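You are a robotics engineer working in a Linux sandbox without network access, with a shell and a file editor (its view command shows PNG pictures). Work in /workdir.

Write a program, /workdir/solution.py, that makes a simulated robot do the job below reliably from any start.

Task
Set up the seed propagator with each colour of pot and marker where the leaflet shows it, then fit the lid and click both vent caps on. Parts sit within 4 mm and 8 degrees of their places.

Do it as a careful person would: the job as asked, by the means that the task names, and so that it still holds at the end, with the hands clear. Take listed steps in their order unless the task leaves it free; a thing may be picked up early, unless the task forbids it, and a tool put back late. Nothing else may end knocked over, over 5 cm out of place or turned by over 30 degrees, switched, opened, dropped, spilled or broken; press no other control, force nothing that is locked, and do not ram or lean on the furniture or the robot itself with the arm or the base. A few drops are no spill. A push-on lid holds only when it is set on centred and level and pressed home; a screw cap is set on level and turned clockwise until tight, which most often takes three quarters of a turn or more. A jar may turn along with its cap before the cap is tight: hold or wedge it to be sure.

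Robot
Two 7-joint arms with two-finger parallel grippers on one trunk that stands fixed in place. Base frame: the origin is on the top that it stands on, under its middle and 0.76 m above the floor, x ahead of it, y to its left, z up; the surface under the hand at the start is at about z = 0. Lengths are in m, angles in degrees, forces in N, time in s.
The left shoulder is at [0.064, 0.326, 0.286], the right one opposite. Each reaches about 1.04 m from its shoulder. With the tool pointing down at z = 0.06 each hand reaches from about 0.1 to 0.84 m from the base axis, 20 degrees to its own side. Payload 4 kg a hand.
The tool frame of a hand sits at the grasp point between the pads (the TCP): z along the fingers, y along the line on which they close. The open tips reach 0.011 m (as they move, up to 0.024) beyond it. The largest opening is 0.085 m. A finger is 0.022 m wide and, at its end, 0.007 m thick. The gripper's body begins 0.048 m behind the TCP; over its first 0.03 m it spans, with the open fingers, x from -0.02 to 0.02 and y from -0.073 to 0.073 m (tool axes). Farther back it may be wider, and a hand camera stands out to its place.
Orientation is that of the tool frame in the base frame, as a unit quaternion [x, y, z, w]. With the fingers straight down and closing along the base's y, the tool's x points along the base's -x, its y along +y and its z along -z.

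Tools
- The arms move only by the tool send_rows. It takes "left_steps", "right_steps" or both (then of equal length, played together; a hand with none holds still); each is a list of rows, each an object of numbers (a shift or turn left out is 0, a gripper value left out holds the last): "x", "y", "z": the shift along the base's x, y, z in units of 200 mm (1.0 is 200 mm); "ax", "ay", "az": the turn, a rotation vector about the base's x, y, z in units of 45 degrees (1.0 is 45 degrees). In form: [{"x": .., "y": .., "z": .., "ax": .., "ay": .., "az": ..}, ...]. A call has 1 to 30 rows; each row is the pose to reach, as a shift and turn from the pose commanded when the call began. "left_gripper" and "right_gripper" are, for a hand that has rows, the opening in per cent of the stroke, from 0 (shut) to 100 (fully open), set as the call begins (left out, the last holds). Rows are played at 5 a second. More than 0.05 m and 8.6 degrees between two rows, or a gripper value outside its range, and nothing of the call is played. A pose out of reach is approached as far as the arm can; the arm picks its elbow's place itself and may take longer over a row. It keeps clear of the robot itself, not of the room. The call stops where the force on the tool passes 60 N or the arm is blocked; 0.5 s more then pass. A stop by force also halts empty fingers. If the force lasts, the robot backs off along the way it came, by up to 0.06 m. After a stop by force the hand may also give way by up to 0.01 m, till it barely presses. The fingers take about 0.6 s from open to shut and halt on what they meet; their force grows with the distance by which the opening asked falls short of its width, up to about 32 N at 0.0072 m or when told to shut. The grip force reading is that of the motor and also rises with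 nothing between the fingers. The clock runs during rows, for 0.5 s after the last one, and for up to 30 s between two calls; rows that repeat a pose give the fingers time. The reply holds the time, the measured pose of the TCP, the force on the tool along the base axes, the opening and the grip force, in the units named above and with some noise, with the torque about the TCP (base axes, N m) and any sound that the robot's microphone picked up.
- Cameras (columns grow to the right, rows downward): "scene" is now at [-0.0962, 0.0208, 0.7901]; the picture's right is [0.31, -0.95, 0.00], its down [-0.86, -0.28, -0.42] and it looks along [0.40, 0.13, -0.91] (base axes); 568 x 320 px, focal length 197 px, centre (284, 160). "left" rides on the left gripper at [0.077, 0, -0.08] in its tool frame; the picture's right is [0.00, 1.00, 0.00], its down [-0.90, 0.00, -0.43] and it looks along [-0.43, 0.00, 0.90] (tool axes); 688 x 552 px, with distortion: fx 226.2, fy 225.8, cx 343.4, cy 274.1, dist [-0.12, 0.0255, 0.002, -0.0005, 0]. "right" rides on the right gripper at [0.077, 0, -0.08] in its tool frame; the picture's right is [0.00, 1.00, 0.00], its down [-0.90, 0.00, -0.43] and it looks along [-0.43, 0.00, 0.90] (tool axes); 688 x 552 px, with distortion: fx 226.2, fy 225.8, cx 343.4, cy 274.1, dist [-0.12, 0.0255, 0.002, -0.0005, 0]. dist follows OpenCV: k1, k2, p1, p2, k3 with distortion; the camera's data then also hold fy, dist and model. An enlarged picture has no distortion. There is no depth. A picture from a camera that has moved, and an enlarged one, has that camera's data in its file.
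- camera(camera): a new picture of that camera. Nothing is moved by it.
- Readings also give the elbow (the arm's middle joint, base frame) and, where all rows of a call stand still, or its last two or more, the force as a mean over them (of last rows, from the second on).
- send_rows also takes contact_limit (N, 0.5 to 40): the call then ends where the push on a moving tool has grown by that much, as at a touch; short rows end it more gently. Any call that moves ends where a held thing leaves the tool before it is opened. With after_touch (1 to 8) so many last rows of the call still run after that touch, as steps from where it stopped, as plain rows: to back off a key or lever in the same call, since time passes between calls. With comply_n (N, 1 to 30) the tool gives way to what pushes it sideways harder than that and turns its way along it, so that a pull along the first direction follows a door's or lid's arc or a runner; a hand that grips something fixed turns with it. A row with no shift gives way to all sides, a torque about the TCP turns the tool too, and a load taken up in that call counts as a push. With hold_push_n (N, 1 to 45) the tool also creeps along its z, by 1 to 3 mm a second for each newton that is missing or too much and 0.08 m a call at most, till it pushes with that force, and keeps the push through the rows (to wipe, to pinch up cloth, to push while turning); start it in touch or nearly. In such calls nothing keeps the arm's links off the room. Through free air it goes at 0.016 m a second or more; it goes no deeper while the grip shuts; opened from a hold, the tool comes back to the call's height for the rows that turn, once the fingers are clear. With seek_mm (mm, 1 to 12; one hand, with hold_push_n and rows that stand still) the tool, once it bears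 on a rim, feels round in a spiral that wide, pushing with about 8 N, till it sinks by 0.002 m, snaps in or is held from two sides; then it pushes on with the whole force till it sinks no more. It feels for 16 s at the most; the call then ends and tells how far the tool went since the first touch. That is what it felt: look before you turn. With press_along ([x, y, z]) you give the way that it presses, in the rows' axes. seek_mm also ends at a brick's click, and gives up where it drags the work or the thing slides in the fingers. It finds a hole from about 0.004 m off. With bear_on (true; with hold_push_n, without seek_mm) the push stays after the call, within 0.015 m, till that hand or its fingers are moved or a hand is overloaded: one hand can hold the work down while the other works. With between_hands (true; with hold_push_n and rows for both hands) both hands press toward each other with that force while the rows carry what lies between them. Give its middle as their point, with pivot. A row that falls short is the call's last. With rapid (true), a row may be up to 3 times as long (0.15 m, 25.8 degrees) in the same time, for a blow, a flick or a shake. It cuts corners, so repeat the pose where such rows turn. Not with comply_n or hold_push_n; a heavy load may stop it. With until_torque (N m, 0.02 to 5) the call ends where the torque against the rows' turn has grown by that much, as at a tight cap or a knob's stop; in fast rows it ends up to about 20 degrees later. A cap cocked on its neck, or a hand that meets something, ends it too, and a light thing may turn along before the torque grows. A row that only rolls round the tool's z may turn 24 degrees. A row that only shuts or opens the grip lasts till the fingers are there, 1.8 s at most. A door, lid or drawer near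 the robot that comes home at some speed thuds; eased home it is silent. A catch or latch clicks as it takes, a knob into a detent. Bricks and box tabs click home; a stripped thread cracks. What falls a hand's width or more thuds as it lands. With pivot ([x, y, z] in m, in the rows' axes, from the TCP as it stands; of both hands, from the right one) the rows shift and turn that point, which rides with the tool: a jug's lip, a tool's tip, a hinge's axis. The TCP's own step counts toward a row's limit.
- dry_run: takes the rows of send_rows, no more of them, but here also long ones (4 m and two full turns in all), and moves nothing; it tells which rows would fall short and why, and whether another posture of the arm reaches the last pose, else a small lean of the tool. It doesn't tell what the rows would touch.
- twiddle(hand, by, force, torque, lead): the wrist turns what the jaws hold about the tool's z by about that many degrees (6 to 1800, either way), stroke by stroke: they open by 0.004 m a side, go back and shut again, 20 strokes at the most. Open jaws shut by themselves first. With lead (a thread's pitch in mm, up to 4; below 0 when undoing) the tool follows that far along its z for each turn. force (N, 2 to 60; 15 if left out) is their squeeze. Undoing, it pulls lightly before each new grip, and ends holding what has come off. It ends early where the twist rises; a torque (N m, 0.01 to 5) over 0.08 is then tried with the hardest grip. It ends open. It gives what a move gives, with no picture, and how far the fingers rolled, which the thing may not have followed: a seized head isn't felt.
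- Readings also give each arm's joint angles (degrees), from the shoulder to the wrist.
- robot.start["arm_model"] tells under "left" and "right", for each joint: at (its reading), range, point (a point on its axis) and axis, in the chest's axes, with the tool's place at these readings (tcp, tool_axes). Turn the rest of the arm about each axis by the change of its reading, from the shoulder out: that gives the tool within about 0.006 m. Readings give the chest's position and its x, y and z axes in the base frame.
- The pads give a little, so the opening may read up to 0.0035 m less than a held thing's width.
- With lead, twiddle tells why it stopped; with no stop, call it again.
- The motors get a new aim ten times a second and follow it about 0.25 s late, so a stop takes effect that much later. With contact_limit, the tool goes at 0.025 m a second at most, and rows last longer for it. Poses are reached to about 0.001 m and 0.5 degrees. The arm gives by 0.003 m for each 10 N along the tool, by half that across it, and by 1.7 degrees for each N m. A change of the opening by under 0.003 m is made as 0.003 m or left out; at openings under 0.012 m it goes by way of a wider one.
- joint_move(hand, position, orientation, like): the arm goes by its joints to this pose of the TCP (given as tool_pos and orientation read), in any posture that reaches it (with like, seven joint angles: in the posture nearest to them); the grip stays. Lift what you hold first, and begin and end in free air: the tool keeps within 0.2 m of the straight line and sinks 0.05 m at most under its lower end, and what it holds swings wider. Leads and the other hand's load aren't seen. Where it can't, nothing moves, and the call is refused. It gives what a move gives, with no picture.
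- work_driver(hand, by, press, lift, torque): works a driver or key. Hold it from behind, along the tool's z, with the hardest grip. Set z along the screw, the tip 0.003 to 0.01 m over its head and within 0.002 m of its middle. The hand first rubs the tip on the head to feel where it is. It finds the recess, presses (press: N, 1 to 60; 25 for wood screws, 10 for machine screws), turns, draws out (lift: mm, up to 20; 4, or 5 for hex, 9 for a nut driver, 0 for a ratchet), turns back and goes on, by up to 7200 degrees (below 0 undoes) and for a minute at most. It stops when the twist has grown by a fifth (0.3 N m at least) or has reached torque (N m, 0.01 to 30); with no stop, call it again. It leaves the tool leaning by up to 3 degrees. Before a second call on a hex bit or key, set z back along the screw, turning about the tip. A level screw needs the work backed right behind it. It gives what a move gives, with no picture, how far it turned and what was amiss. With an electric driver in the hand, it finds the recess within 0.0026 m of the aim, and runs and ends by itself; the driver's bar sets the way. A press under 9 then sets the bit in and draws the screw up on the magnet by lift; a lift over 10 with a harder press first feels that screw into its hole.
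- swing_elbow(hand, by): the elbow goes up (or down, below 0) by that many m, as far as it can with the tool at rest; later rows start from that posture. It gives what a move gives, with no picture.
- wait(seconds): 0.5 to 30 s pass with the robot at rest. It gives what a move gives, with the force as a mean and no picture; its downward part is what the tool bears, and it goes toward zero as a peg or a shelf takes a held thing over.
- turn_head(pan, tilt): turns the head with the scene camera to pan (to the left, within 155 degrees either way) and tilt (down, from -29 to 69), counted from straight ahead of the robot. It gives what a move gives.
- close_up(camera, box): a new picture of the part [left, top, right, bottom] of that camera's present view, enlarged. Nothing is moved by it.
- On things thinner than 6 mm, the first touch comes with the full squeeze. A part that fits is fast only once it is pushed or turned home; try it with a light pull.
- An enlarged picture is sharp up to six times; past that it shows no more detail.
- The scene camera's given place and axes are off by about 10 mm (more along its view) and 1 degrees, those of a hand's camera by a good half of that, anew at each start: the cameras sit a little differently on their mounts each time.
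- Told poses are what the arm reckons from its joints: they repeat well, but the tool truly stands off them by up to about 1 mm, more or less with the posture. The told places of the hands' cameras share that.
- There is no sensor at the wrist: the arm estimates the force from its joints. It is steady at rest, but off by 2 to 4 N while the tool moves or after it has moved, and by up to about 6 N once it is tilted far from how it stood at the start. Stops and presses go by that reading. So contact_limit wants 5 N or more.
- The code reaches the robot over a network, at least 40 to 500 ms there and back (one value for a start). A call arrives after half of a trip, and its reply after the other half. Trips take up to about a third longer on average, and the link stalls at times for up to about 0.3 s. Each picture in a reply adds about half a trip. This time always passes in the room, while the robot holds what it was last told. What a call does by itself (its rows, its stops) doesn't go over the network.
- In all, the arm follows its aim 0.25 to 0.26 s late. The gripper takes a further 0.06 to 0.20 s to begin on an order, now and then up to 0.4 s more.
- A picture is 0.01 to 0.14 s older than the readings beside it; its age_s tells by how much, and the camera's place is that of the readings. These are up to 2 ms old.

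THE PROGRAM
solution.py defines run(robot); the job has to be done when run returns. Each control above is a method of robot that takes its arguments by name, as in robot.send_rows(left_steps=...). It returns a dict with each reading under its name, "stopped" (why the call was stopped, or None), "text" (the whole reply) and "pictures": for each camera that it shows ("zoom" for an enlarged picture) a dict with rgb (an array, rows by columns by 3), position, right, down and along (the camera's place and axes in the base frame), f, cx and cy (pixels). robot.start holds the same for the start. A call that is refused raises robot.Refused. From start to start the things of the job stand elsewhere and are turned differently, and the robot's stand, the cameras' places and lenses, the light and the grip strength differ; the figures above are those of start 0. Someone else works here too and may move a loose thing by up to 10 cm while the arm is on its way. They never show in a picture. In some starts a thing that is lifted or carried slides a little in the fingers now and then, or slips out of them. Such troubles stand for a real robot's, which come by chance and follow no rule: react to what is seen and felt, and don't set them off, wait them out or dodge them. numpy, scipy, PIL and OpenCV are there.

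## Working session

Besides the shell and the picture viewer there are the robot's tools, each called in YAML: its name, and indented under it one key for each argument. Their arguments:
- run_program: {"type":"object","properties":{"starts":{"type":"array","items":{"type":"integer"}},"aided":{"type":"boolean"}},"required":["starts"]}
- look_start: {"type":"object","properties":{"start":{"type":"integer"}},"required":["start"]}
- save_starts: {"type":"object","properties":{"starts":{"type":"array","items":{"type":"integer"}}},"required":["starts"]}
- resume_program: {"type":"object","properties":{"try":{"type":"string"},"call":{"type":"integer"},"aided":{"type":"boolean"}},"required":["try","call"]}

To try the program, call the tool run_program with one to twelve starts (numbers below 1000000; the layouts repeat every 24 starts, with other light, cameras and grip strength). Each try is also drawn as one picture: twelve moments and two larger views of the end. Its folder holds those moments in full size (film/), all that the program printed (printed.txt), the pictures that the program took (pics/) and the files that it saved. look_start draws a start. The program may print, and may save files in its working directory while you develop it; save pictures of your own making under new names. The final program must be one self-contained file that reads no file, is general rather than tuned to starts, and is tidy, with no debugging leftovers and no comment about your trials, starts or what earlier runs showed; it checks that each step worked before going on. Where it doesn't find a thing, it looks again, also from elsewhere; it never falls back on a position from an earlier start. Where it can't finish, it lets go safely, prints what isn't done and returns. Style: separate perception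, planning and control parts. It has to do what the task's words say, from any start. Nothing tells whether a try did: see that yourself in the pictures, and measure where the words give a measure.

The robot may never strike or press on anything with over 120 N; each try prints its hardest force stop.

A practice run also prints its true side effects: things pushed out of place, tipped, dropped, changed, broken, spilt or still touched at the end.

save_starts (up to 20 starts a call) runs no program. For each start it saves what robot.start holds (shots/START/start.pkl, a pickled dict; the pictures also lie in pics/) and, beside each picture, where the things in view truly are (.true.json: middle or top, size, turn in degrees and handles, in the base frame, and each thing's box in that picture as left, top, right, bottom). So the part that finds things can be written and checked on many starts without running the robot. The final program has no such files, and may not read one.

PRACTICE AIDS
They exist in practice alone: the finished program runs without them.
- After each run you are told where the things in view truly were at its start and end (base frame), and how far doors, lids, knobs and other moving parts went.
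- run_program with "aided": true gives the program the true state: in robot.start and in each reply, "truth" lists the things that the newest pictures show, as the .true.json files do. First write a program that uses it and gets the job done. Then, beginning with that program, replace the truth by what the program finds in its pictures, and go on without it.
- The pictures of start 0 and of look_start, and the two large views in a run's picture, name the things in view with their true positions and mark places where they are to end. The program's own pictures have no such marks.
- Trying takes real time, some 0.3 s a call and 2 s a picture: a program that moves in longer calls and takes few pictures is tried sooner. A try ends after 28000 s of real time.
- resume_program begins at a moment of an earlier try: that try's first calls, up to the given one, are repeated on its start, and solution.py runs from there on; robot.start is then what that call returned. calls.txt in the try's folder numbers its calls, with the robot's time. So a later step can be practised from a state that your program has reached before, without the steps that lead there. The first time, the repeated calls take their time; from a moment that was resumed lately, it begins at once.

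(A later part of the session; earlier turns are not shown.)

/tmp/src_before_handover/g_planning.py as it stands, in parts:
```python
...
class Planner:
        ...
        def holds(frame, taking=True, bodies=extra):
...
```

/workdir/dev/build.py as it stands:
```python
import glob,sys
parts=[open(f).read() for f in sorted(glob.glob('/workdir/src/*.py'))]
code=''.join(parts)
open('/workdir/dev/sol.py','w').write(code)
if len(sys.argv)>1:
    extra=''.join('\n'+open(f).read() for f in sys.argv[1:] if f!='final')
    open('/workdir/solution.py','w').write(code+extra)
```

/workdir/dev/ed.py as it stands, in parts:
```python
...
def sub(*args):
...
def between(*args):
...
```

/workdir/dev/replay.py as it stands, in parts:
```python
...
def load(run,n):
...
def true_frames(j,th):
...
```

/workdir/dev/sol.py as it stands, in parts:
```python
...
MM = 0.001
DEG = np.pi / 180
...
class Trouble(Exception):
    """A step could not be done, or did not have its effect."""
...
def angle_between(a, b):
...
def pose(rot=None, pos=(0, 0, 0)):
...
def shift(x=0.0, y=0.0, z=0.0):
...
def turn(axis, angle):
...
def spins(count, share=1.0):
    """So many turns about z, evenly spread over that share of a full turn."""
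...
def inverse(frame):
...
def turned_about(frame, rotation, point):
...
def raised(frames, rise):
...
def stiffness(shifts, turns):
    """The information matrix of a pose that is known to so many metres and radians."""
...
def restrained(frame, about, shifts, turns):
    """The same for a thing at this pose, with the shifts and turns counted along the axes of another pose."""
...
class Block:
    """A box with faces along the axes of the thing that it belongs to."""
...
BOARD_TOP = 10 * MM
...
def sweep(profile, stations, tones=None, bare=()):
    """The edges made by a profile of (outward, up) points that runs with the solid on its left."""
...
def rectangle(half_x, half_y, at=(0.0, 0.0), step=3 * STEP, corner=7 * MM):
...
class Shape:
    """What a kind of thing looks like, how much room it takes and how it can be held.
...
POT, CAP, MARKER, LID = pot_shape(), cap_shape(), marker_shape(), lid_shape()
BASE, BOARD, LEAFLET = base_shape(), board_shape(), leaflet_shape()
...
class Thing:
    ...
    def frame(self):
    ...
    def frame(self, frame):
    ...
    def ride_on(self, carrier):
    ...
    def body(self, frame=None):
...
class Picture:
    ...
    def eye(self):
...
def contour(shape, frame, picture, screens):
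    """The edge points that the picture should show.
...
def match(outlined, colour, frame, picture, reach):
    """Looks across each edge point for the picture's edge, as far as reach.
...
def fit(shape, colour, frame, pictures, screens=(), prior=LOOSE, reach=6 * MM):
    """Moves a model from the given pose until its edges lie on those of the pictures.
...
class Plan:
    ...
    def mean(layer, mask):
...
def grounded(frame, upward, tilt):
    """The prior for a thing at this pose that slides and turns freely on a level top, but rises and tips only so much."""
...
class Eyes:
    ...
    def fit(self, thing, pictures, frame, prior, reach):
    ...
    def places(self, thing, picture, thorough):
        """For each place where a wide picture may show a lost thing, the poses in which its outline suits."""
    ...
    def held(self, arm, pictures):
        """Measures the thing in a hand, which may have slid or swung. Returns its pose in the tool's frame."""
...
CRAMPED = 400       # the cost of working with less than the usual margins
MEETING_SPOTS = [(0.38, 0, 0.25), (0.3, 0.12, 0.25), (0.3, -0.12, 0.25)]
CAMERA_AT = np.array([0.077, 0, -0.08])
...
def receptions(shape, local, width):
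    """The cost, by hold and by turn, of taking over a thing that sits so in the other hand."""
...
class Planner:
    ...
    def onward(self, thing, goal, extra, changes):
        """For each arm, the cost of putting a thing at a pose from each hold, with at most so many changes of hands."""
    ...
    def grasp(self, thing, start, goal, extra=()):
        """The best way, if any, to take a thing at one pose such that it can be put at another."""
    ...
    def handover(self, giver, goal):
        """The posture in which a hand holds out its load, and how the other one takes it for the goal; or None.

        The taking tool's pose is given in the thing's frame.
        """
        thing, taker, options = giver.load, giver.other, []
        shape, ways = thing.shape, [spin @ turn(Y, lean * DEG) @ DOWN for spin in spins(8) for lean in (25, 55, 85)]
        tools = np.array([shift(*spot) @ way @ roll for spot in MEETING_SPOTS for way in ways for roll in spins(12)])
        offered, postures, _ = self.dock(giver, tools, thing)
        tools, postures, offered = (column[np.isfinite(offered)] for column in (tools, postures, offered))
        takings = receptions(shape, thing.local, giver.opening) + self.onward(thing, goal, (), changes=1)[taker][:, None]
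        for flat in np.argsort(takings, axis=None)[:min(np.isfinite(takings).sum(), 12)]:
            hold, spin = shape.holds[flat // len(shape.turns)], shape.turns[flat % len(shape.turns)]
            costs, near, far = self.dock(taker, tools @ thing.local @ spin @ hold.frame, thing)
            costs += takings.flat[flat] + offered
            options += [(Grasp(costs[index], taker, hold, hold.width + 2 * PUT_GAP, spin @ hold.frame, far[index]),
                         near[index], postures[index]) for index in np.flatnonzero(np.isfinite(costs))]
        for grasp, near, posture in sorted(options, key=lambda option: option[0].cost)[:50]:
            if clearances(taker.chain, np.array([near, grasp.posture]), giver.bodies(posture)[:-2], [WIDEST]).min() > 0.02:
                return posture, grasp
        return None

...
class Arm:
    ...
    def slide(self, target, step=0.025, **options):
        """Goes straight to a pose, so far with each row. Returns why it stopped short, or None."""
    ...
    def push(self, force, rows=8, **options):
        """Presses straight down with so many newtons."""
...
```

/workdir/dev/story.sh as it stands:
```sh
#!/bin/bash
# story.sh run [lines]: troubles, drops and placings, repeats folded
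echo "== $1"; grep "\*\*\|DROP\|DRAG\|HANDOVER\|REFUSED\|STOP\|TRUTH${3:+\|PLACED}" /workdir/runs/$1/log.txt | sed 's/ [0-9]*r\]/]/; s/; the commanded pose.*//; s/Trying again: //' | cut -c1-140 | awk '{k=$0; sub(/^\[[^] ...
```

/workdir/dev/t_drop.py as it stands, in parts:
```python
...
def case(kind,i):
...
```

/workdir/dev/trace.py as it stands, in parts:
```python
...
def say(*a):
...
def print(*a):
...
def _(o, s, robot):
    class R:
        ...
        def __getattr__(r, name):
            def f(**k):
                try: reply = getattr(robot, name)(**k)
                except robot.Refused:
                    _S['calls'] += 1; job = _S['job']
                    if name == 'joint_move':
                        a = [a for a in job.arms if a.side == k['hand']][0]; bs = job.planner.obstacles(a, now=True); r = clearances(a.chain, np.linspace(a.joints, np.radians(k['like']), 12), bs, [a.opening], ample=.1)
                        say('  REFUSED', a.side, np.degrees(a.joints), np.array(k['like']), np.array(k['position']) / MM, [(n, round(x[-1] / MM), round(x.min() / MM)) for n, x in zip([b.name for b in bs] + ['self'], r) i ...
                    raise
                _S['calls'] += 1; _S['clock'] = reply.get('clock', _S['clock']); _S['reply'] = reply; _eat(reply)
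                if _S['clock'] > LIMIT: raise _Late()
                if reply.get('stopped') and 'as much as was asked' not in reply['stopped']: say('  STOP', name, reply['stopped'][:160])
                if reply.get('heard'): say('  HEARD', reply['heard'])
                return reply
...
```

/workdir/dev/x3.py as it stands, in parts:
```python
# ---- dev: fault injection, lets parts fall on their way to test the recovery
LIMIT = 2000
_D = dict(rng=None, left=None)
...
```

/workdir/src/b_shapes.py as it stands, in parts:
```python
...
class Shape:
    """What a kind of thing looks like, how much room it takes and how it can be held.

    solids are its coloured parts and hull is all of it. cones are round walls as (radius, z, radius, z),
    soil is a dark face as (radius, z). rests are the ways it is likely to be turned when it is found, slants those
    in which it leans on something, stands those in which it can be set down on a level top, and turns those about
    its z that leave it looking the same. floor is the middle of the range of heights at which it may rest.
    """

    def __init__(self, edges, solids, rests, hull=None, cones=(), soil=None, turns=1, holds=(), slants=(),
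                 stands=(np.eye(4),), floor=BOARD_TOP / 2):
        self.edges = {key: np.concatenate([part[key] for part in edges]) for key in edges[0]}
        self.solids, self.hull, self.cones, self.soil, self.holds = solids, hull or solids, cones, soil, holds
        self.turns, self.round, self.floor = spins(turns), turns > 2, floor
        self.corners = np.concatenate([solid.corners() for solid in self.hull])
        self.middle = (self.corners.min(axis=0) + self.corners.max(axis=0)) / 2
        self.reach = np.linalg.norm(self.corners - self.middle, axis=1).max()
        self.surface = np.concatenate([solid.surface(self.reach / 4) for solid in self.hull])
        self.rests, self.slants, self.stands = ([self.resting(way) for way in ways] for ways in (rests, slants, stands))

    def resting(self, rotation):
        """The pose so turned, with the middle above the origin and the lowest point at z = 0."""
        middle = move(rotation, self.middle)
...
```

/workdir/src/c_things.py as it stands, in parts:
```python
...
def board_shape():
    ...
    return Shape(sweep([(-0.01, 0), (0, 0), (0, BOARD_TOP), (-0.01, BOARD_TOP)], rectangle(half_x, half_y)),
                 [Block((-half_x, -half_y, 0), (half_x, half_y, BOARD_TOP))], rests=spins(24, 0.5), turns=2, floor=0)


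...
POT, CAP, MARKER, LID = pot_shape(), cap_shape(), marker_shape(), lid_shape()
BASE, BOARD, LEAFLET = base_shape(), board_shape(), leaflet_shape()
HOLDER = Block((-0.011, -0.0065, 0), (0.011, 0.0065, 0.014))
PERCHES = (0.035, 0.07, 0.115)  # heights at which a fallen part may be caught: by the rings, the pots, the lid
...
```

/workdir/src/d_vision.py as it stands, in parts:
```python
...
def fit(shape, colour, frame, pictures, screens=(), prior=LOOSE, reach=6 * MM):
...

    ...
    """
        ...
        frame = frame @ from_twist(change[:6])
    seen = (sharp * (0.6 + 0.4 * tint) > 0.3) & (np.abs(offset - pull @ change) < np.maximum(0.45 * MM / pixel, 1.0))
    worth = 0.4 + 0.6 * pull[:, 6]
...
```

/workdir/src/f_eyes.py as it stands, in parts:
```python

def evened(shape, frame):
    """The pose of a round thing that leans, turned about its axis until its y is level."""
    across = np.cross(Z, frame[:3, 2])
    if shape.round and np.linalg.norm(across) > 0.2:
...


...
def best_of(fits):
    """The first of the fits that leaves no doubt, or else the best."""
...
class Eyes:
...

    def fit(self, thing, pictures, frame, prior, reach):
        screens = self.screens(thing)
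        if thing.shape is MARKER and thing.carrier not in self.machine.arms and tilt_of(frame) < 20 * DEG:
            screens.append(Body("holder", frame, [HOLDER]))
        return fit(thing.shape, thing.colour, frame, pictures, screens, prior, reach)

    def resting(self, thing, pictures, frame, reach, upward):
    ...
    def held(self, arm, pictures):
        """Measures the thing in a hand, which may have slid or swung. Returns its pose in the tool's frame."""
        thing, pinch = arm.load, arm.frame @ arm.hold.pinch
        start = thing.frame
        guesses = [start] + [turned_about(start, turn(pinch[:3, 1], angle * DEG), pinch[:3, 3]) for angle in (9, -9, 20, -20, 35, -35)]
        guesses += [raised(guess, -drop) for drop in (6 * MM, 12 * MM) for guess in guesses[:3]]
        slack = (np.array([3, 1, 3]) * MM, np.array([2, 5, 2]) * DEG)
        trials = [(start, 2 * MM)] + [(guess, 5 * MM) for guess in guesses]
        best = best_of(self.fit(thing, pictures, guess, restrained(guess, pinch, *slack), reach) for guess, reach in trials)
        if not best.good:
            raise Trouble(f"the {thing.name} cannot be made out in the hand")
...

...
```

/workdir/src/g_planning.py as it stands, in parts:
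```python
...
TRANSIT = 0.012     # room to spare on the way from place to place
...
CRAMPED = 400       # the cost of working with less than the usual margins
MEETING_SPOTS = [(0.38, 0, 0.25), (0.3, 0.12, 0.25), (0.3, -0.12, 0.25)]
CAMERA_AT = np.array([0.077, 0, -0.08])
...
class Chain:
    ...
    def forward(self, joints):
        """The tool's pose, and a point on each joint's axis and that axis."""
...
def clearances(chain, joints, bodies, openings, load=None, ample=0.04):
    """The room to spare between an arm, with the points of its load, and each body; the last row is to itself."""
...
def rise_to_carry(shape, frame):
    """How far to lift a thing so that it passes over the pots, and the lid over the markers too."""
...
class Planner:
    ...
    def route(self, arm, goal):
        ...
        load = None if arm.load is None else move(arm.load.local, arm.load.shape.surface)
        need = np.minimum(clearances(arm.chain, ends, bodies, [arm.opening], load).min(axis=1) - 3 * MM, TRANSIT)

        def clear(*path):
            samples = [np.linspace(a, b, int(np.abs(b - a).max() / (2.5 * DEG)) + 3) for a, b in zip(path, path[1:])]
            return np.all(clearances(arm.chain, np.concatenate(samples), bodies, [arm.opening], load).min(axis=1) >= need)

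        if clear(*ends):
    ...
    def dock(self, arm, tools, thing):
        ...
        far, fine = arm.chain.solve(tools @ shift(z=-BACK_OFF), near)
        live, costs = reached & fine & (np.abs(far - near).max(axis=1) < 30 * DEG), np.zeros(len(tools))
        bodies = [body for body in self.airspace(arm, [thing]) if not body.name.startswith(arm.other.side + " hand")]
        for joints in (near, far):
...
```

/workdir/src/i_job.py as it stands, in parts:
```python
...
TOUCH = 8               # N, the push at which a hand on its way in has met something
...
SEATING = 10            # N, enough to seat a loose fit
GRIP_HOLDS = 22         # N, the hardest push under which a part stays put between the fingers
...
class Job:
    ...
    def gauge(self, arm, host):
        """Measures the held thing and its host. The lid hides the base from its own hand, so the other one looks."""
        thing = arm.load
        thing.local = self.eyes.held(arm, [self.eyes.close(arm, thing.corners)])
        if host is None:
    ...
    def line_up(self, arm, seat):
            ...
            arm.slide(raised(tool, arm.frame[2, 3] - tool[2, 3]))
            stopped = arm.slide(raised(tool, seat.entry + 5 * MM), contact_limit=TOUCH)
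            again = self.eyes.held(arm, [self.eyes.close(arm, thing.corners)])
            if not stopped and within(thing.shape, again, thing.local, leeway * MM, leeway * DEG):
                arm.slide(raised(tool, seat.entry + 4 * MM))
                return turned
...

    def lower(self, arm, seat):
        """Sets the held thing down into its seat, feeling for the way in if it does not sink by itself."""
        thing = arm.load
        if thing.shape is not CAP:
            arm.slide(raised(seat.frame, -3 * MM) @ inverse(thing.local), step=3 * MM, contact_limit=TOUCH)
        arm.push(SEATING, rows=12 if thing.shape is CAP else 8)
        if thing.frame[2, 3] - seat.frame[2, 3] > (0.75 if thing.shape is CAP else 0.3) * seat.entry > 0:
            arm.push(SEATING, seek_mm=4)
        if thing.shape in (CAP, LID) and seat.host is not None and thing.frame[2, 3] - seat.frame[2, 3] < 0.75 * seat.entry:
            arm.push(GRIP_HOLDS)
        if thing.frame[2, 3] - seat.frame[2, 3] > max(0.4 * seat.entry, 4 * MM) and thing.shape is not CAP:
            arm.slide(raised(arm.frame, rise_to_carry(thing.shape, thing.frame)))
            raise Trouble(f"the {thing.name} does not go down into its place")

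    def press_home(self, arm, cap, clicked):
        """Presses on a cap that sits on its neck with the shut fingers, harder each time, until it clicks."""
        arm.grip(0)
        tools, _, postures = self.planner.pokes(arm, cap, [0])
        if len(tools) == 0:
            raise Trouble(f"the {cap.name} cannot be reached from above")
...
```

View /tmp/a.png

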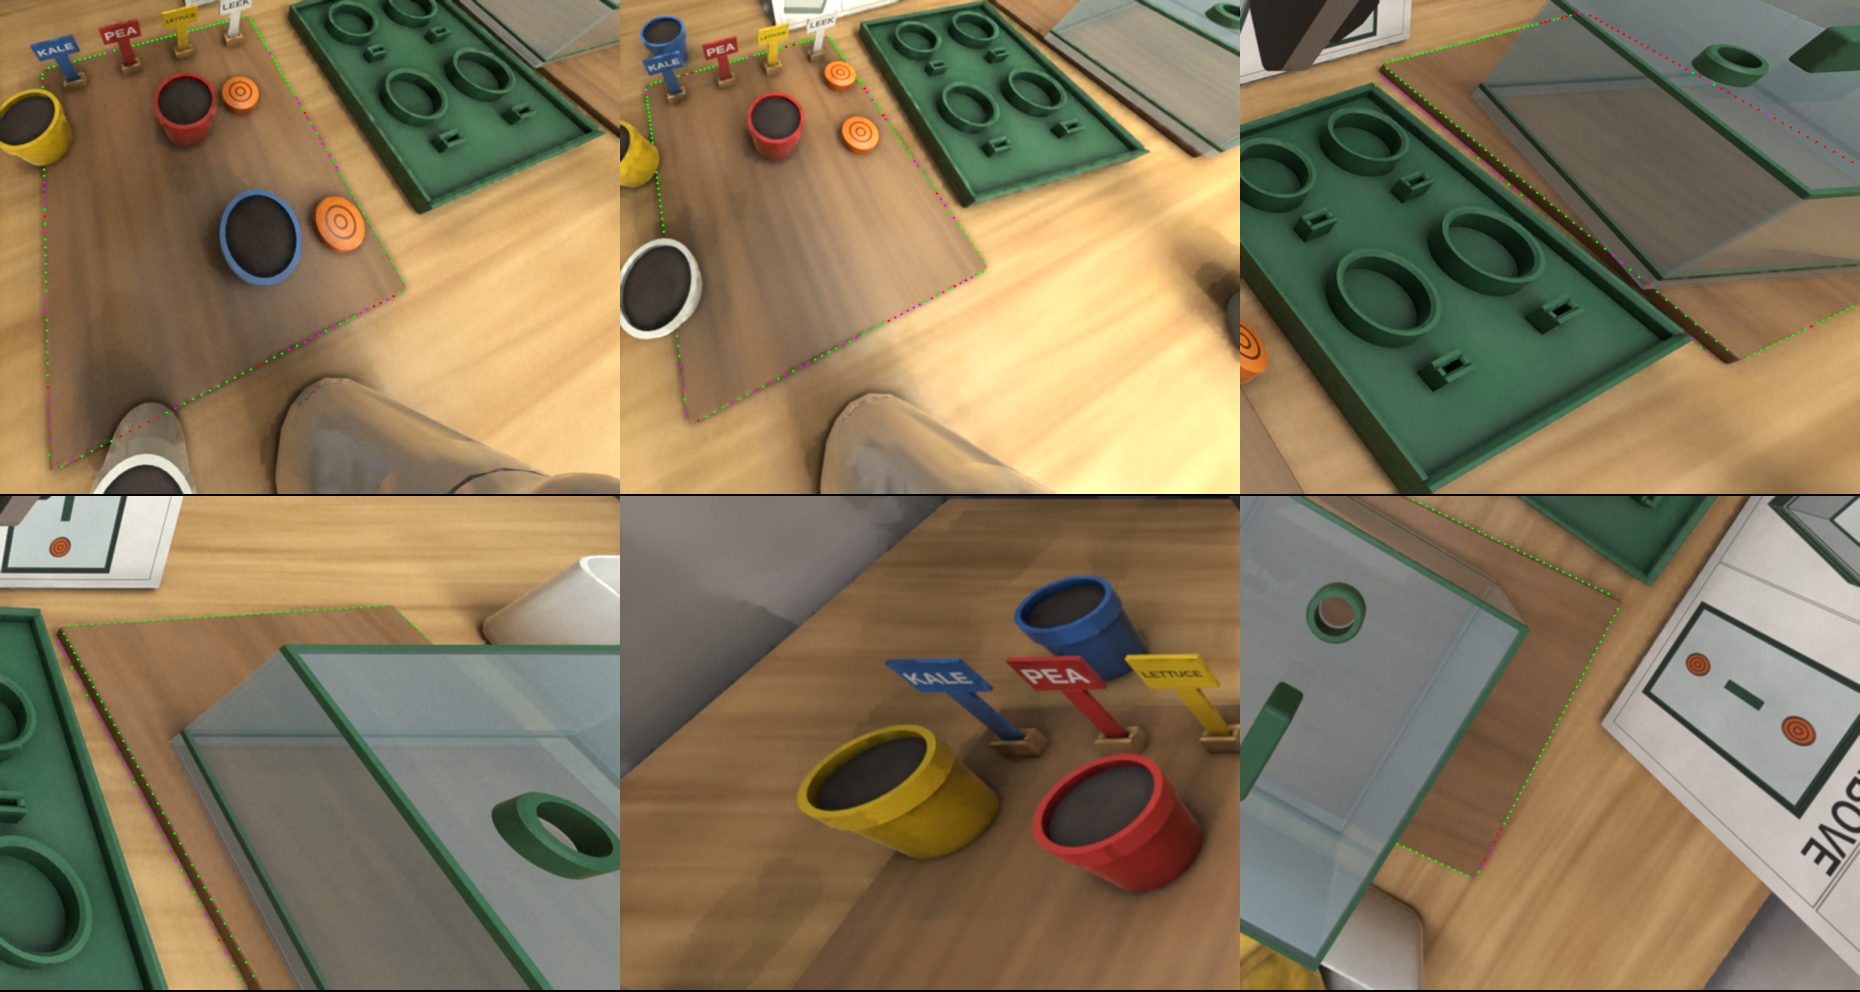

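```bash
cd /workdir; cat > /tmp/b2.py <<'E'
import sys,re;sys.path.insert(0,'/workdir/dev')
from replay import *
cases=[]
for run in sorted(r for r in os.listdir('runs') if r.startswith('016')):
    for line in open(f'runs/{run}/log.txt'):
        m=re.match(r'\[(\d+) .*spot board',line)
        if m:
            n=int(m[1]); j,a,p=load(run,n)
            for k in ('board 1','board 2'):
                t=j.truth.get(k)
                if not t: continue
                fr=shift(*t['centre'][:2],0)@turn(Z,t['yaw']*DEG)
                sc=[o.body(true_frames(j,o)[0]) for o in j.bench.things if o.shape not in (BOARD,CAP,LEAFLET) and true_frames(j,o)]
                if len(contour(BOARD,fr,p,sc)[0])>110: cases.append((run,n,k,p,fr,sc))
print(len(cases))
def shape(hx,hy,prof):
    return Shape(sweep(prof, rectangle(hx, hy)),[Block((-hx, -hy, 0), (hx, hy, BOARD_TOP-.001))], rests=[np.eye(4)], turns=2, floor=0)
def test(name,sh):
    q=[fit(sh,'board',fr,[p],sc,grounded(fr,MM,.1*DEG),6*MM) for _,_,_,p,fr,sc in cases]
    print(name,np.round([f.quality*100 for f in q]).astype(int),np.mean([f.quality for f in q]).round(3),'z',np.mean([f.frame[2,3] for f in q])/MM)
plain=[(-0.01, 0), (0, 0), (0, BOARD_TOP), (-0.01, BOARD_TOP)]
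for d in (0,-.5,-1,-1.5): test(f'plain {d}',shape(.13+d*MM,.15+d*MM,plain))
for c in (1,2,3): test(f'chamfer {c}',shape(.13,.15,[(-0.01,0),(-c*MM,0),(0,c*MM),(0,BOARD_TOP-c*MM),(-c*MM,BOARD_TOP),(-.01,BOARD_TOP)]))
for c in (1,2): test(f'top chamfer {c}',shape(.13,.15,[(-0.01,0),(0,0),(0,BOARD_TOP-c*MM),(-c*MM,BOARD_TOP),(-.01,BOARD_TOP)]))
for c in (1,2): test(f'foot {c}',shape(.13,.15,[(-0.01,c*MM),(0,c*MM),(0,BOARD_TOP),(-.01,BOARD_TOP)]))
E
python3 /tmp/b2.py
```

```text
22
plain 0 [76 78 68 75 61 63 69 77 75 73 92 64 82 73 66 65 64 64 80 78 78 84] 0.729 z -0.6042823231590131
plain -0.5 [84 80 74 75 60 61 76 71 68 70 92 63 82 77 67 71 68 68 77 74 84 85] 0.74 z -0.11177981821248877
plain -1 [87 80 73 74 59 62 73 71 69 73 92 64 82 77 69 68 64 65 62 63 86 85] 0.726 z 0.37670346742383637
plain -1.5 [88 78 70 70 59 60 73 74 68 73 92 63 78 79 69 62 67 67 68 67 88 79] 0.724 z 0.843316024804121
chamfer 1 [72 77 69 71 83 86 75 73 73 69 92 96 82 77 66 96 64 68 66 68 76 84] 0.764 z -0.11397387936672607
chamfer 2 [ 91  76  48  56  88  91  68  86  89  86  94  94  82  68  59 100  56  62  82  78  86  71] 0.777 z -0.01567396850448164
chamfer 3 [ 92  78  58  61  66  75  65  89  93  86  85  93  80  71  65 100  47  37  58  64  84  69] 0.735 z 0.00023140320423547516
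top chamfer 1 [72 77 69 71 92 91 75 73 77 69 92 98 82 77 67 93 64 68 81 78 76 84] 0.784 z -0.17945219572284113
top chamfer 2 [ 91  76  48  56  93  95  68  72  57  87  94  96  82  70  38 100  56  62  89  86  86  71] 0.76 z 0.007285574634243311
foot 1 [76 77 68 75 86 89 69 70 72 72 92 98 82 75 64 97 64 64 76 73 78 84] 0.773 z -0.6653410150796795
foot 2 [76 76 68 75 86 89 69 85 88 73 92 98 82 72 84 97 64 64 76 73 78 84] 0.795 z -0.6508404655646575
```

```bash
cd /workdir; cat dev/ed.py | head -30; python3 - <<'E'
import sys;sys.path.insert(0,'/workdir/dev')
from ed import *
sub('src/b_shapes.py',
"""floor is the middle of the range of heights at which it may rest.
""","""floor is the middle of the range of heights at which it may rest, and
    its true edges lie within the tolerance of the model's.
""",
"stands=(np.eye(4),), floor=BOARD_TOP / 2):","stands=(np.eye(4),), floor=BOARD_TOP / 2, tolerance=0.45 * MM):",
"self.turns, self.round, self.floor = spins(turns), turns > 2, floor","self.turns, self.round, self.floor, self.tolerance = spins(turns), turns > 2, floor, tolerance")
sub('src/c_things.py',
"rests=spins(24, 0.5), turns=2, floor=0)","rests=spins(24, 0.5), turns=2, floor=0,\n                 tolerance=2.5 * MM)",
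"HOLDER = Block(","CAP_OVER = turned_about(np.eye(4), turn(X, np.pi), CAP.solids[0].middle)\nHOLDER = Block(")
sub('src/d_vision.py',"np.maximum(0.45 * MM / pixel, 1.0)","np.maximum(shape.tolerance / pixel, 1.0)")
sub('src/f_eyes.py',
"""    def fit(self, thing, pictures, frame, prior, reach):
        screens""","""    def fit(self, thing, pictures, frame, prior, reach):
        \"\"\"Fits a thing near this pose. A cap has the same outline either way up, so it is tried turned over too.\"\"\"
        screens""",
"""        return fit(thing.shape, thing.colour, frame, pictures, screens, prior, reach)
""","""        found = fit(thing.shape, thing.colour, frame, pictures, screens, prior, reach)
        if thing.shape is CAP and 0.55 < found.quality < 0.95:
            over = fit(CAP, thing.colour, found.frame @ CAP_OVER, pictures, screens, stiffness(2 * MM, 2 * DEG), 2 * MM)
            if over.quality > found.quality + 0.03:
                return over
        return found
""",
"""        \"\"\"Measures the thing in a hand, which may have slid or swung. Returns its pose in the tool's frame.\"\"\"
""","""        \"\"\"Measures the thing in a hand, which may have slid or swung. Returns its pose in the tool's frame.

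        Where the fingers hide most of it, the pose stays as it was known.
        \"\"\"
""",
"""        trials = [(start, 2 * MM)] + [(guess, 5 * MM) for guess in guesses]
        best = best_of(self.fit(thing, pictures, guess, restrained(guess, pinch, *slack), reach) for guess, reach in trials)
""","""        first = self.fit(thing, pictures, start, restrained(start, pinch, *slack), 2 * MM)
        if first.count < AMPLE_POINTS:
            return thing.local
        others = (self.fit(thing, pictures, guess, restrained(guess, pinch, *slack), 5 * MM) for guess in guesses)
        best = best_of(itertools.chain([first], (found for found in others if found.count >= AMPLE_POINTS)))
""",
"""

def evened(""","""

AMPLE_POINTS = 55   # edge points in view that tell how a thing sits between the fingers


def evened(""")
sub('src/g_planning.py',
"MEETING_SPOTS =","LEVEL = 0.02        # the most that the tool's z may rise; above that, joint_move does not keep to the posture asked\nMEETING_SPOTS =",
"""            return np.all(clearances(arm.chain, np.concatenate(samples), bodies, [arm.opening], load).min(axis=1) >= need)
""","""            samples = np.concatenate(samples)
            return (arm.chain.forward(samples)[0][:, 2, 2].max() <= highest
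                    and np.all(clearances(arm.chain, samples, bodies, [arm.opening], load).min(axis=1) >= need))
""",
"""- 3 * MM, TRANSIT)
""","""- 3 * MM, TRANSIT)
        highest = max(arm.chain.forward(ends)[0][:, 2, 2].max(), 0) + LEVEL
""",
"""        live, costs = reached & fine & (np.abs(far - near).max(axis=1) < 30 * DEG), np.zeros(len(tools))
""","""        live = reached & fine & (np.abs(far - near).max(axis=1) < 30 * DEG) & (tools[:, 2, 2] < LEVEL)
        costs = np.zeros(len(tools))
""")
sub('src/i_job.py',
"""            stopped = arm.slide(raised(tool, seat.entry + 5 * MM), contact_limit=TOUCH)
""","""            stopped = arm.slide(raised(tool, clear + MM), contact_limit=TOUCH)
""",
"arm.slide(raised(tool, seat.entry + 4 * MM))","arm.slide(raised(tool, clear))",
"""        thing = arm.load
        for leeway in""","""        thing, clear = arm.load, max(seat.entry, BOARD_TOP) + 4 * MM
        for leeway in""")
between('src/i_job.py','    def lower(self, arm, seat):','    def press_home(','''    def lower(self, arm, seat):
        """Sets the held thing down into its seat, feeling for the way in if it does not sink by itself."""
        thing, snaps = arm.load, arm.load.shape is CAP

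        def still_out(share):
            return thing.frame[2, 3] - seat.frame[2, 3] > share * seat.entry > 0

        if not snaps:
            arm.slide(raised(seat.frame, -3 * MM) @ inverse(thing.local), step=3 * MM, contact_limit=TOUCH)
        arm.push(SEATING, rows=12 if snaps else 8)
        if still_out(0.75 if snaps else 0.3):
            arm.push(SEATING, seek_mm=4)
        if thing.shape in (CAP, LID) and seat.host is not None and not still_out(0.75):
            arm.push(GRIP_HOLDS)
        if still_out(0.4) and not snaps:
            arm.slide(raised(arm.frame, rise_to_carry(thing.shape, thing.frame)))
            raise Trouble(f"the {thing.name} does not go down into its place")

''')
sub('dev/trace.py',"""                _S['calls'] += 1; _S['clock']""","""                if name == 'joint_move' and not reply.get('stopped'):
                    a = [a for a in _S['job'].arms if a.side == k['hand']][0]; got = reply[k['hand'] + '_joint angles']
                    pts = a.chain.forward(np.radians([got, k['like']]))[1]
                    if np.linalg.norm(pts[0, 3] - pts[1, 3]) > .04 or np.abs(np.subtract(got, k['like']))[4:].max() > 15: say('  DEVIATED', np.array(k['like']), np.array(got))
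                _S['calls'] += 1; _S['clock']""")
E
sed -i 's/REFUSED\\|/REFUSED\\|DEVIATED\\|/' dev/story.sh; python3 dev/build.py; grep -h " held q" runs/016*/log.txt | grep -o " n[0-9]* fits 1 " | tr -d 'n' | awk '{print $1}' | sort -n | head -20 | tr '\n' ' '; sed -n 1,200p dev/t_drop.py
```

```text
"""sub(a,b,a,b...) / between(start,end,new): edit whichever src file holds the text; a first argument ending in .py names the file"""
import glob
def _find(args):
    if args[0].endswith('.py'): return ['/workdir/'+args[0]],args[1:]
    return sorted(glob.glob('/workdir/src/*.py')),args
def _one(files,a):
    hits=[(p,open(p).read()) for p in files if a in open(p).read()]
    assert len(hits)==1 and hits[0][1].count(a)==1,(a,[(p,s.count(a)) for p,s in hits])
    return hits[0]
def sub(*args):
    files,pairs=_find(args)
    for a,b in zip(pairs[::2],pairs[1::2]):
        p,s=_one(files,a);open(p,'w').write(s.replace(a,b))
def between(*args):
    files,(start,end,new)=_find(args)
    p,s=_one(files,start);a=s.index(start);b=s.index(end,a+1) if end else len(s)
    open(p,'w').write(s[:a]+new+s[b:])
97 97 97 97 97 97 97 97 98 98 98 98 98 98 98 98 98 98 98 98 """random lying poses: can the planner bring the thing home?"""
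import sys;sys.path.insert(0,'/workdir/dev')
from replay import *
import time
from multiprocessing import Pool
C=['yellow','blue','white','red']
def setup(k):
    j=Job(fake.Stub(k));b=j.bench;ts=fake.truths(k);fake.seed(b,ts);b.unsafe_below=.075
    for t in b.things: t.lost=t.frame is None
    if b.leaflet.frame is not None:
        t=[t for t in ts if t['name']=='leaflet'][0];j.truth={'leaflet':t};b.leaflet.frame=true_frames(j,b.leaflet)[0]
    else: b.leaflet.frame=shift(.5,.1,0)@turn(Z,-90*DEG)@turn(X,-27*DEG)
    dr={'fennel':0,'marigold':.143,'cosmos':.286,'sorrel':-.143}
    y0=[t['centre'][1]-dr[t['name'].split()[0]]-.098 for t in ts if 'drawer' in t['name']]
    left=.595+(y0[0] if y0 else 0);b.ends=(left-BENCH_LENGTH,left)
    for a in j.arms: a.joints=j.planner.home(a,0);a.frame=a.chain.forward(a.joints[None])[0][0]
    return j,b,b.seats(C,C)
def case(kind,i):
    rng=np.random.default_rng(i);j,b,seats=setup(i%24)
    if any(t.frame is None for t in b.parts+[b.base]): return None
    order=list(seats);idx=dict(pot=rng.integers(4),marker=4+rng.integers(4),cap=9+rng.integers(2))[kind];th=order[idx]
    for t in order[:idx]: t.frame=seats[t].frame
    a,g=th.middle,seats[th].frame[:3,3]
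    for _ in range(300):
        p=a+(g-a)*rng.uniform(0,1)+rng.normal(size=3)*dict(pot=.08,marker=.03,cap=.07)[kind]
        R=turn(Z,rng.uniform(0,7))@dict(pot=turn(Y,83*DEG),marker=turn(X,90*DEG),cap=turn(X,np.pi))[kind]
        on=any(bd.frame is not None and bd.body().distance(np.array([[p[0],p[1],.005]]))[0]<0 for bd in b.boards)
        z=FLOOR+.0005 if b.base.body().distance(np.array([[p[0],p[1],.005]]))[0]<0 else .01*on
        if kind=='cap' and b.lid.body().distance(np.array([[p[0],p[1],.05]]))[0]<0: z=b.lid.frame[2,3]+LID_TOP+.0005
        T=shift(p[0],p[1],z)@th.shape.resting(R);S=move(T,np.concatenate([s.surface(.004) for s in th.shape.hull]))
        if min(o.distance(S).min() for o in b.bodies([th]+b.boards)+[o for o in b.room() if o.name!='top']+[x.bodies()[0] for x in j.arms])>.0002: break
    else: return None
    th.frame=T;return j,b,seats,th
def work(i):
    c=case(sys.argv[1],i)
    if c is None: return None
    j,b,seats,th=c;pl=j.planner;T=th.frame;t0=time.time();path=[]
    g=pl.grasp(th,th.frame,seats[th].frame)
    if g is None: path.append('FAIL' if any(np.isfinite(pl.takings(x,th,th.frame,3*MM)[0]).any() for x in j.arms) else 'NOHOLD')
    else:
        a=g.arm;a.joints=g.posture;a.frame=g.tool;a.opening=g.hold.width;a.load=th;a.hold=g.hold;th.ride_on(a);a.frame=a.chain.forward(a.joints[None])[0][0]
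        while pl.delivery(a,seats[th]) is None and len(path)<3:
            h=pl.handover(a,seats[th].frame);path.append('HANDFAIL' if h is None else 1)
            if h is None: break
            if len(sys.argv)>3: print(i,a.side,round(a.hold.width/MM),round(a.hold.lean/DEG),'->',round(h[1].hold.width/MM),round(h[1].hold.lean/DEG),round(h[1].cost),np.degrees(h[0]).round(),np.degrees(h[1].posture).round())
            a.load=None;a.joints=pl.home(a);g=h[1];a=g.arm;a.joints=g.posture;a.frame=a.chain.forward(a.joints[None])[0][0];a.opening=g.hold.width;a.load=th;a.hold=g.hold;th.carrier=a;th.local=inverse(g.tool)
    return i,th.name,(move(T,th.shape.middle)/MM).round(),path,round(time.time()-t0,1)
if __name__=='__main__':
    res=[r for r in Pool(2).map(work,range(int(sys.argv[2])),1) if r]
    import collections
    print([(r[0],r[3][-1][0]) for r in res if any(isinstance(x,str) for x in r[3])])
    print(collections.Counter(str(r[3]) for r in res),'time',np.mean([r[4] for r in res]),max(r[4] for r in res))
```

```bash
cd /workdir; for k in cap marker pot; do timeout 550 python3 dev/t_drop.py $k 60; done
```

```text
[(2, 'H'), (7, 'N'), (14, 'N'), (15, 'H'), (19, 'N'), (21, 'N'), (23, 'N'), (29, 'H'), (33, 'H'), (39, 'H'), (40, 'H'), (47, 'N'), (49, 'N'), (50, 'H'), (55, 'N')]
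Counter({'[1]': 45, "['NOHOLD']": 8, "['HANDFAIL']": 7}) time 2.25 3.7
[(29, 'H')]
Counter({'[1]': 51, '[1, 1]': 6, '[]': 2, "[1, 'HANDFAIL']": 1}) time 1.6633333333333333 2.3
[(48, 'N'), (53, 'N')]
Counter({'[1]': 39, '[]': 17, '[1, 1]': 2, "['NOHOLD']": 2}) time 2.18 5.6
```

```bash
cd /workdir; for L in 1 0.06; do sed -i "s/^LEVEL = [0-9.]*/LEVEL = $L/" dev/sol.py; timeout 550 python3 dev/t_drop.py cap 60; done; python3 dev/build.py; python3 dev/t_drop.py cap 16 v
```

```text
[(7, 'N'), (14, 'N'), (19, 'N'), (21, 'N'), (23, 'N'), (47, 'N'), (49, 'N'), (55, 'N')]
Counter({'[1]': 52, "['NOHOLD']": 8}) time 2.1649999999999996 3.8
[(7, 'N'), (14, 'N'), (15, 'H'), (19, 'N'), (21, 'N'), (23, 'N'), (29, 'H'), (33, 'H'), (39, 'H'), (40, 'H'), (47, 'N'), (49, 'N'), (50, 'H'), (55, 'N')]
Counter({'[1]': 46, "['NOHOLD']": 8, "['HANDFAIL']": 6}) time 2.1533333333333333 3.6
0 right 38 180 -> 38 -15 71 [  4.  44.   0. 131. -93.  85. -95.] [-16.  37.   0. 129. -72.  84. -14.]
3 right 38 180 -> 38 -15 65 [  4.  44.   0. 131. -93.  85. -95.] [-16.  37.   0. 129. -72.  84. -14.]
5 left 38 -165 -> 38 0 76 [-23.  44.   0. 142. -68.  83. 125.] [   6.   46.    0.  128.  -83.   88. -156.]
9 left 38 -150 -> 38 0 75 [-23.  44.   0. 142. -68.  83. 155.] [ 11.  26.   0. 123. -75.  75.  25.]
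11 left 38 180 -> 38 -15 64 [  4.  44.   0. 131. -93.  85. -95.] [-16.  37.   0. 129. -72.  84. -14.]
13 right 38 -150 -> 38 15 66 [   4.   44.    0.  131.  -93.   85. -155.] [ -9.  16.   0. 125. -66.  73.  76.]
1 right 38 -165 -> 38 0 75 [-22.  44.   0. 142. -68.  83. 125.] [  6.  46.   0. 128. -83.  88.  24.]
4 right 38 -165 -> 38 0 65 [  4.  44.   0. 131. -93.  85. 145.] [ -13.   41.    0.  119.  -68.   89. -138.]
6 left 38 -165 -> 38 0 79 [  4.  44.   0. 131. -93.  85. 145.] [ -13.   41.    0.  119.  -68.   89. -138.]
8 right 38 180 -> 38 -15 63 [  4.  44.   0. 131. -93.  85. -95.] [-16.  37.   0. 129. -72.  84. -14.]
10 right 38 -180 -> 38 -15 63 [  4.  44.   0. 131. -93.  85. -95.] [-16.  37.   0. 129. -72.  84. -14.]
12 right 38 -165 -> 38 0 76 [-22.  44.   0. 142. -68.  83. 125.] [  6.  46.   0. 128. -83.  88.  24.]
[(2, 'H'), (7, 'N'), (14, 'N'), (15, 'H')]
Counter({'[1]': 12, "['HANDFAIL']": 2, "['NOHOLD']": 2}) time 2.3375 3.8
```

```bash
cd /workdir; cat > /tmp/h.py <<'E'
import sys;sys.path.insert(0,'/workdir/dev')
from t_drop import *
for i in (2,15,29,33,39,40,50):
    j,b,seats,th=case('cap',i);pl=j.planner
    g=pl.grasp(th,th.frame,seats[th].frame)
    a=g.arm;a.joints=g.posture;a.frame=g.tool;a.opening=g.hold.width;a.load=th;a.hold=g.hold;th.ride_on(a);a.frame=a.chain.forward(a.joints[None])[0][0]
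    tk=receptions(CAP,th.local,a.opening)+pl.onward(th,seats[th].frame,(),1)[a.other][:,None]
    o=np.argsort(tk,axis=None)[:min(np.isfinite(tk).sum(),14)]
    print(i,a.side,round(g.hold.lean/DEG),np.isfinite(tk).sum(),[(round(CAP.holds[f//24].lean/DEG),f%24*15,round(tk.flat[f]),round(angle_between((th.local@CAP.turns[f%24]@CAP.holds[f//24].frame)[:3,2],Z)/DEG)) for f in o])
E
python3 /tmp/h.py
```

```text
2 right -165 42 [(0, np.int64(270), 47, 165), (0, np.int64(90), 47, 165), (-15, np.int64(90), 58, 159), (-15, np.int64(270), 58, 159), (15, np.int64(270), 59, 159), (15, np.int64(90), 59, 159), (30, np.int64(270), 64, 147), (30, np.int64(90), 64, 147), (-30, np.int64(90), 66, 147), (-30, np.int64(270), 66, 147), (-15, np.int64(285), 70, 156), (-15, np.int64(75), 70, 156), (30, np.int64(285), 70, 150), (30, np.int64(75), 70, 150)]
15 right -180 46 [(0, np.int64(0), 47, 180), (0, np.int64(180), 47, 180), (15, np.int64(0), 56, 165), (15, np.int64(180), 56, 165), (-15, np.int64(180), 57, 165), (-15, np.int64(0), 57, 165), (0, np.int64(165), 64, 180), (0, np.int64(15), 64, 180), (0, np.int64(195), 64, 180), (0, np.int64(345), 64, 180), (30, np.int64(180), 65, 150), (30, np.int64(0), 65, 150), (-30, np.int64(180), 68, 150), (-30, np.int64(0), 68, 150)]
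29 right -180 46 [(0, np.int64(345), 48, 180), (0, np.int64(165), 48, 180), (15, np.int64(165), 56, 165), (15, np.int64(345), 56, 165), (-15, np.int64(165), 59, 165), (-15, np.int64(345), 59, 165), (30, np.int64(165), 65, 150), (30, np.int64(345), 65, 150), (0, np.int64(150), 65, 180), (0, np.int64(180), 65, 180), (0, np.int64(0), 65, 180), (0, np.int64(330), 65, 180), (-30, np.int64(165), 69, 150), (-30, np.int64(345), 69, 150)]
33 right 180 46 [(0, np.int64(120), 47, 180), (0, np.int64(300), 47, 180), (15, np.int64(120), 55, 165), (15, np.int64(300), 55, 165), (-15, np.int64(120), 55, 165), (-15, np.int64(300), 55, 165), (0, np.int64(105), 64, 180), (0, np.int64(135), 64, 180), (0, np.int64(315), 64, 180), (0, np.int64(285), 64, 180), (30, np.int64(120), 65, 150), (30, np.int64(300), 65, 150), (-30, np.int64(120), 67, 150), (-30, np.int64(300), 67, 150)]
39 right -180 46 [(0, np.int64(120), 47, 180), (0, np.int64(300), 47, 180), (-15, np.int64(120), 55, 165), (-15, np.int64(300), 55, 165), (15, np.int64(120), 56, 165), (15, np.int64(300), 56, 165), (0, np.int64(315), 64, 180), (0, np.int64(135), 64, 180), (0, np.int64(105), 64, 180), (0, np.int64(285), 64, 180), (30, np.int64(120), 65, 150), (30, np.int64(300), 65, 150), (-30, np.int64(120), 67, 150), (-30, np.int64(300), 67, 150)]
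40 right 180 46 [(0, np.int64(15), 47, 180), (0, np.int64(195), 47, 180), (15, np.int64(15), 55, 165), (15, np.int64(195), 55, 165), (-15, np.int64(195), 55, 165), (-15, np.int64(15), 55, 165), (0, np.int64(210), 64, 180), (0, np.int64(30), 64, 180), (0, np.int64(0), 64, 180), (0, np.int64(180), 64, 180), (30, np.int64(195), 65, 150), (30, np.int64(15), 65, 150), (-30, np.int64(15), 67, 150), (-30, np.int64(195), 67, 150)]
50 right 180 46 [(0, np.int64(60), 47, 180), (0, np.int64(240), 47, 180), (15, np.int64(60), 56, 165), (15, np.int64(240), 56, 165), (-15, np.int64(60), 58, 165), (-15, np.int64(240), 58, 165), (0, np.int64(255), 64, 180), (0, np.int64(75), 64, 180), (0, np.int64(45), 64, 180), (0, np.int64(225), 64, 180), (30, np.int64(60), 65, 150), (30, np.int64(240), 65, 150), (-30, np.int64(60), 68, 150), (-30, np.int64(240), 68, 150)]
```

```bash
cd /workdir; python3 - <<'E'
import sys;sys.path.insert(0,'/workdir/dev')
from ed import *
sub("MEETING_SPOTS = [(0.38, 0, 0.25), (0.3, 0.12, 0.25), (0.3, -0.12, 0.25)]","MEETING_SPOTS = [(0.38, 0, 0.25), (0.38, -0.1, 0.25), (0.3, 0.12, 0.25), (0.3, -0.12, 0.25)]",
"for lean in (25, 55, 85)]","for lean in (25, 55, 78, 90)]","np.isfinite(takings).sum(), 12)]","np.isfinite(takings).sum(), 16)]")
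E
python3 dev/build.py; for k in cap marker pot; do timeout 550 python3 dev/t_drop.py $k 60; done
```

```text
[(7, 'N'), (14, 'N'), (19, 'N'), (21, 'N'), (23, 'N'), (47, 'N'), (49, 'N'), (55, 'N')]
Counter({'[1]': 52, "['NOHOLD']": 8}) time 2.5766666666666667 4.2
[]
Counter({'[1]': 51, '[1, 1]': 7, '[]': 2}) time 1.7566666666666664 2.6
[(48, 'N'), (53, 'N')]
Counter({'[1]': 39, '[]': 17, '[1, 1]': 2, "['NOHOLD']": 2}) time 2.645 6.2
```

```bash
cd /workdir; python3 - <<'E'
import re,glob
for f in sorted(glob.glob('runs/01[2-6]*/log.txt')):
    L=open(f).read().split('\n'); last=None
    for i,l in enumerate(L):
        m=re.match(r'\[(\d+) (\d+)s',l)
        if not m: continue
        if 'seize' in l: last=(int(m[1]),int(m[2]))
        if 'left the tool' in l and not any('DROP' in x for x in L[max(i-2,0):i]):
            print(f[5:17],'calls',int(m[1])-last[0],'secs',int(m[2])-last[1],l.split('STOP')[1][:34],'|',L[i+1][-48:-28])
E
```

```text
012_start48/ calls 3 secs 5  joint_move stopped (left hand): t | 
012_start49/ calls 70 secs 89  send_rows stopped in row 2 (left  | n: the yellow marker
012_start60/ calls 3 secs 6  joint_move stopped (right hand):  | in: the white marker
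013_start80/ calls 1 secs 2  send_rows stopped in row 5 (left  | gain: the yellow pot
013_start80/ calls 4 secs 7  joint_move stopped (left hand): t | n: the yellow marker
014_start100 calls 1 secs 2  send_rows stopped in row 4 (left  | gain: the blue pot h
015_start123 calls 7 secs 11  send_rows stopped in row 3 (left  | again: the red pot h
015_start137 calls 4 secs 8  joint_move stopped (left hand): t | 
016_start153 calls 1 secs 2  send_rows stopped in row 5 (left  | again: the red pot h
016_start166 calls 3 secs 6  joint_move stopped (left hand): t | n: the blue marker h
016_start166 calls 1 secs 1  send_rows stopped in row 6 (right | ing again: the lid h
016_start166 calls 1 secs 1  send_rows stopped in row 5 (right | in: the vent cap 2 h
016_start167 calls 1 secs 1  send_rows stopped in row 5 (left  | ain: the white pot h
```

```bash
cd /workdir; sed 's/u = _D\[.rng.\].uniform(0, len(route) - 1)/u = _D["rng"].uniform(0, len(route) - 1) * _D["rng"].choice([0, .6, 1])/; s/^LIMIT = 2000/LIMIT = 2400/' dev/x3.py > dev/x6.py; grep -c 'choice(\[0, .6' dev/x6.py; python3 dev/build.py dev/trace.py dev/x6.py
```

```text
1
```

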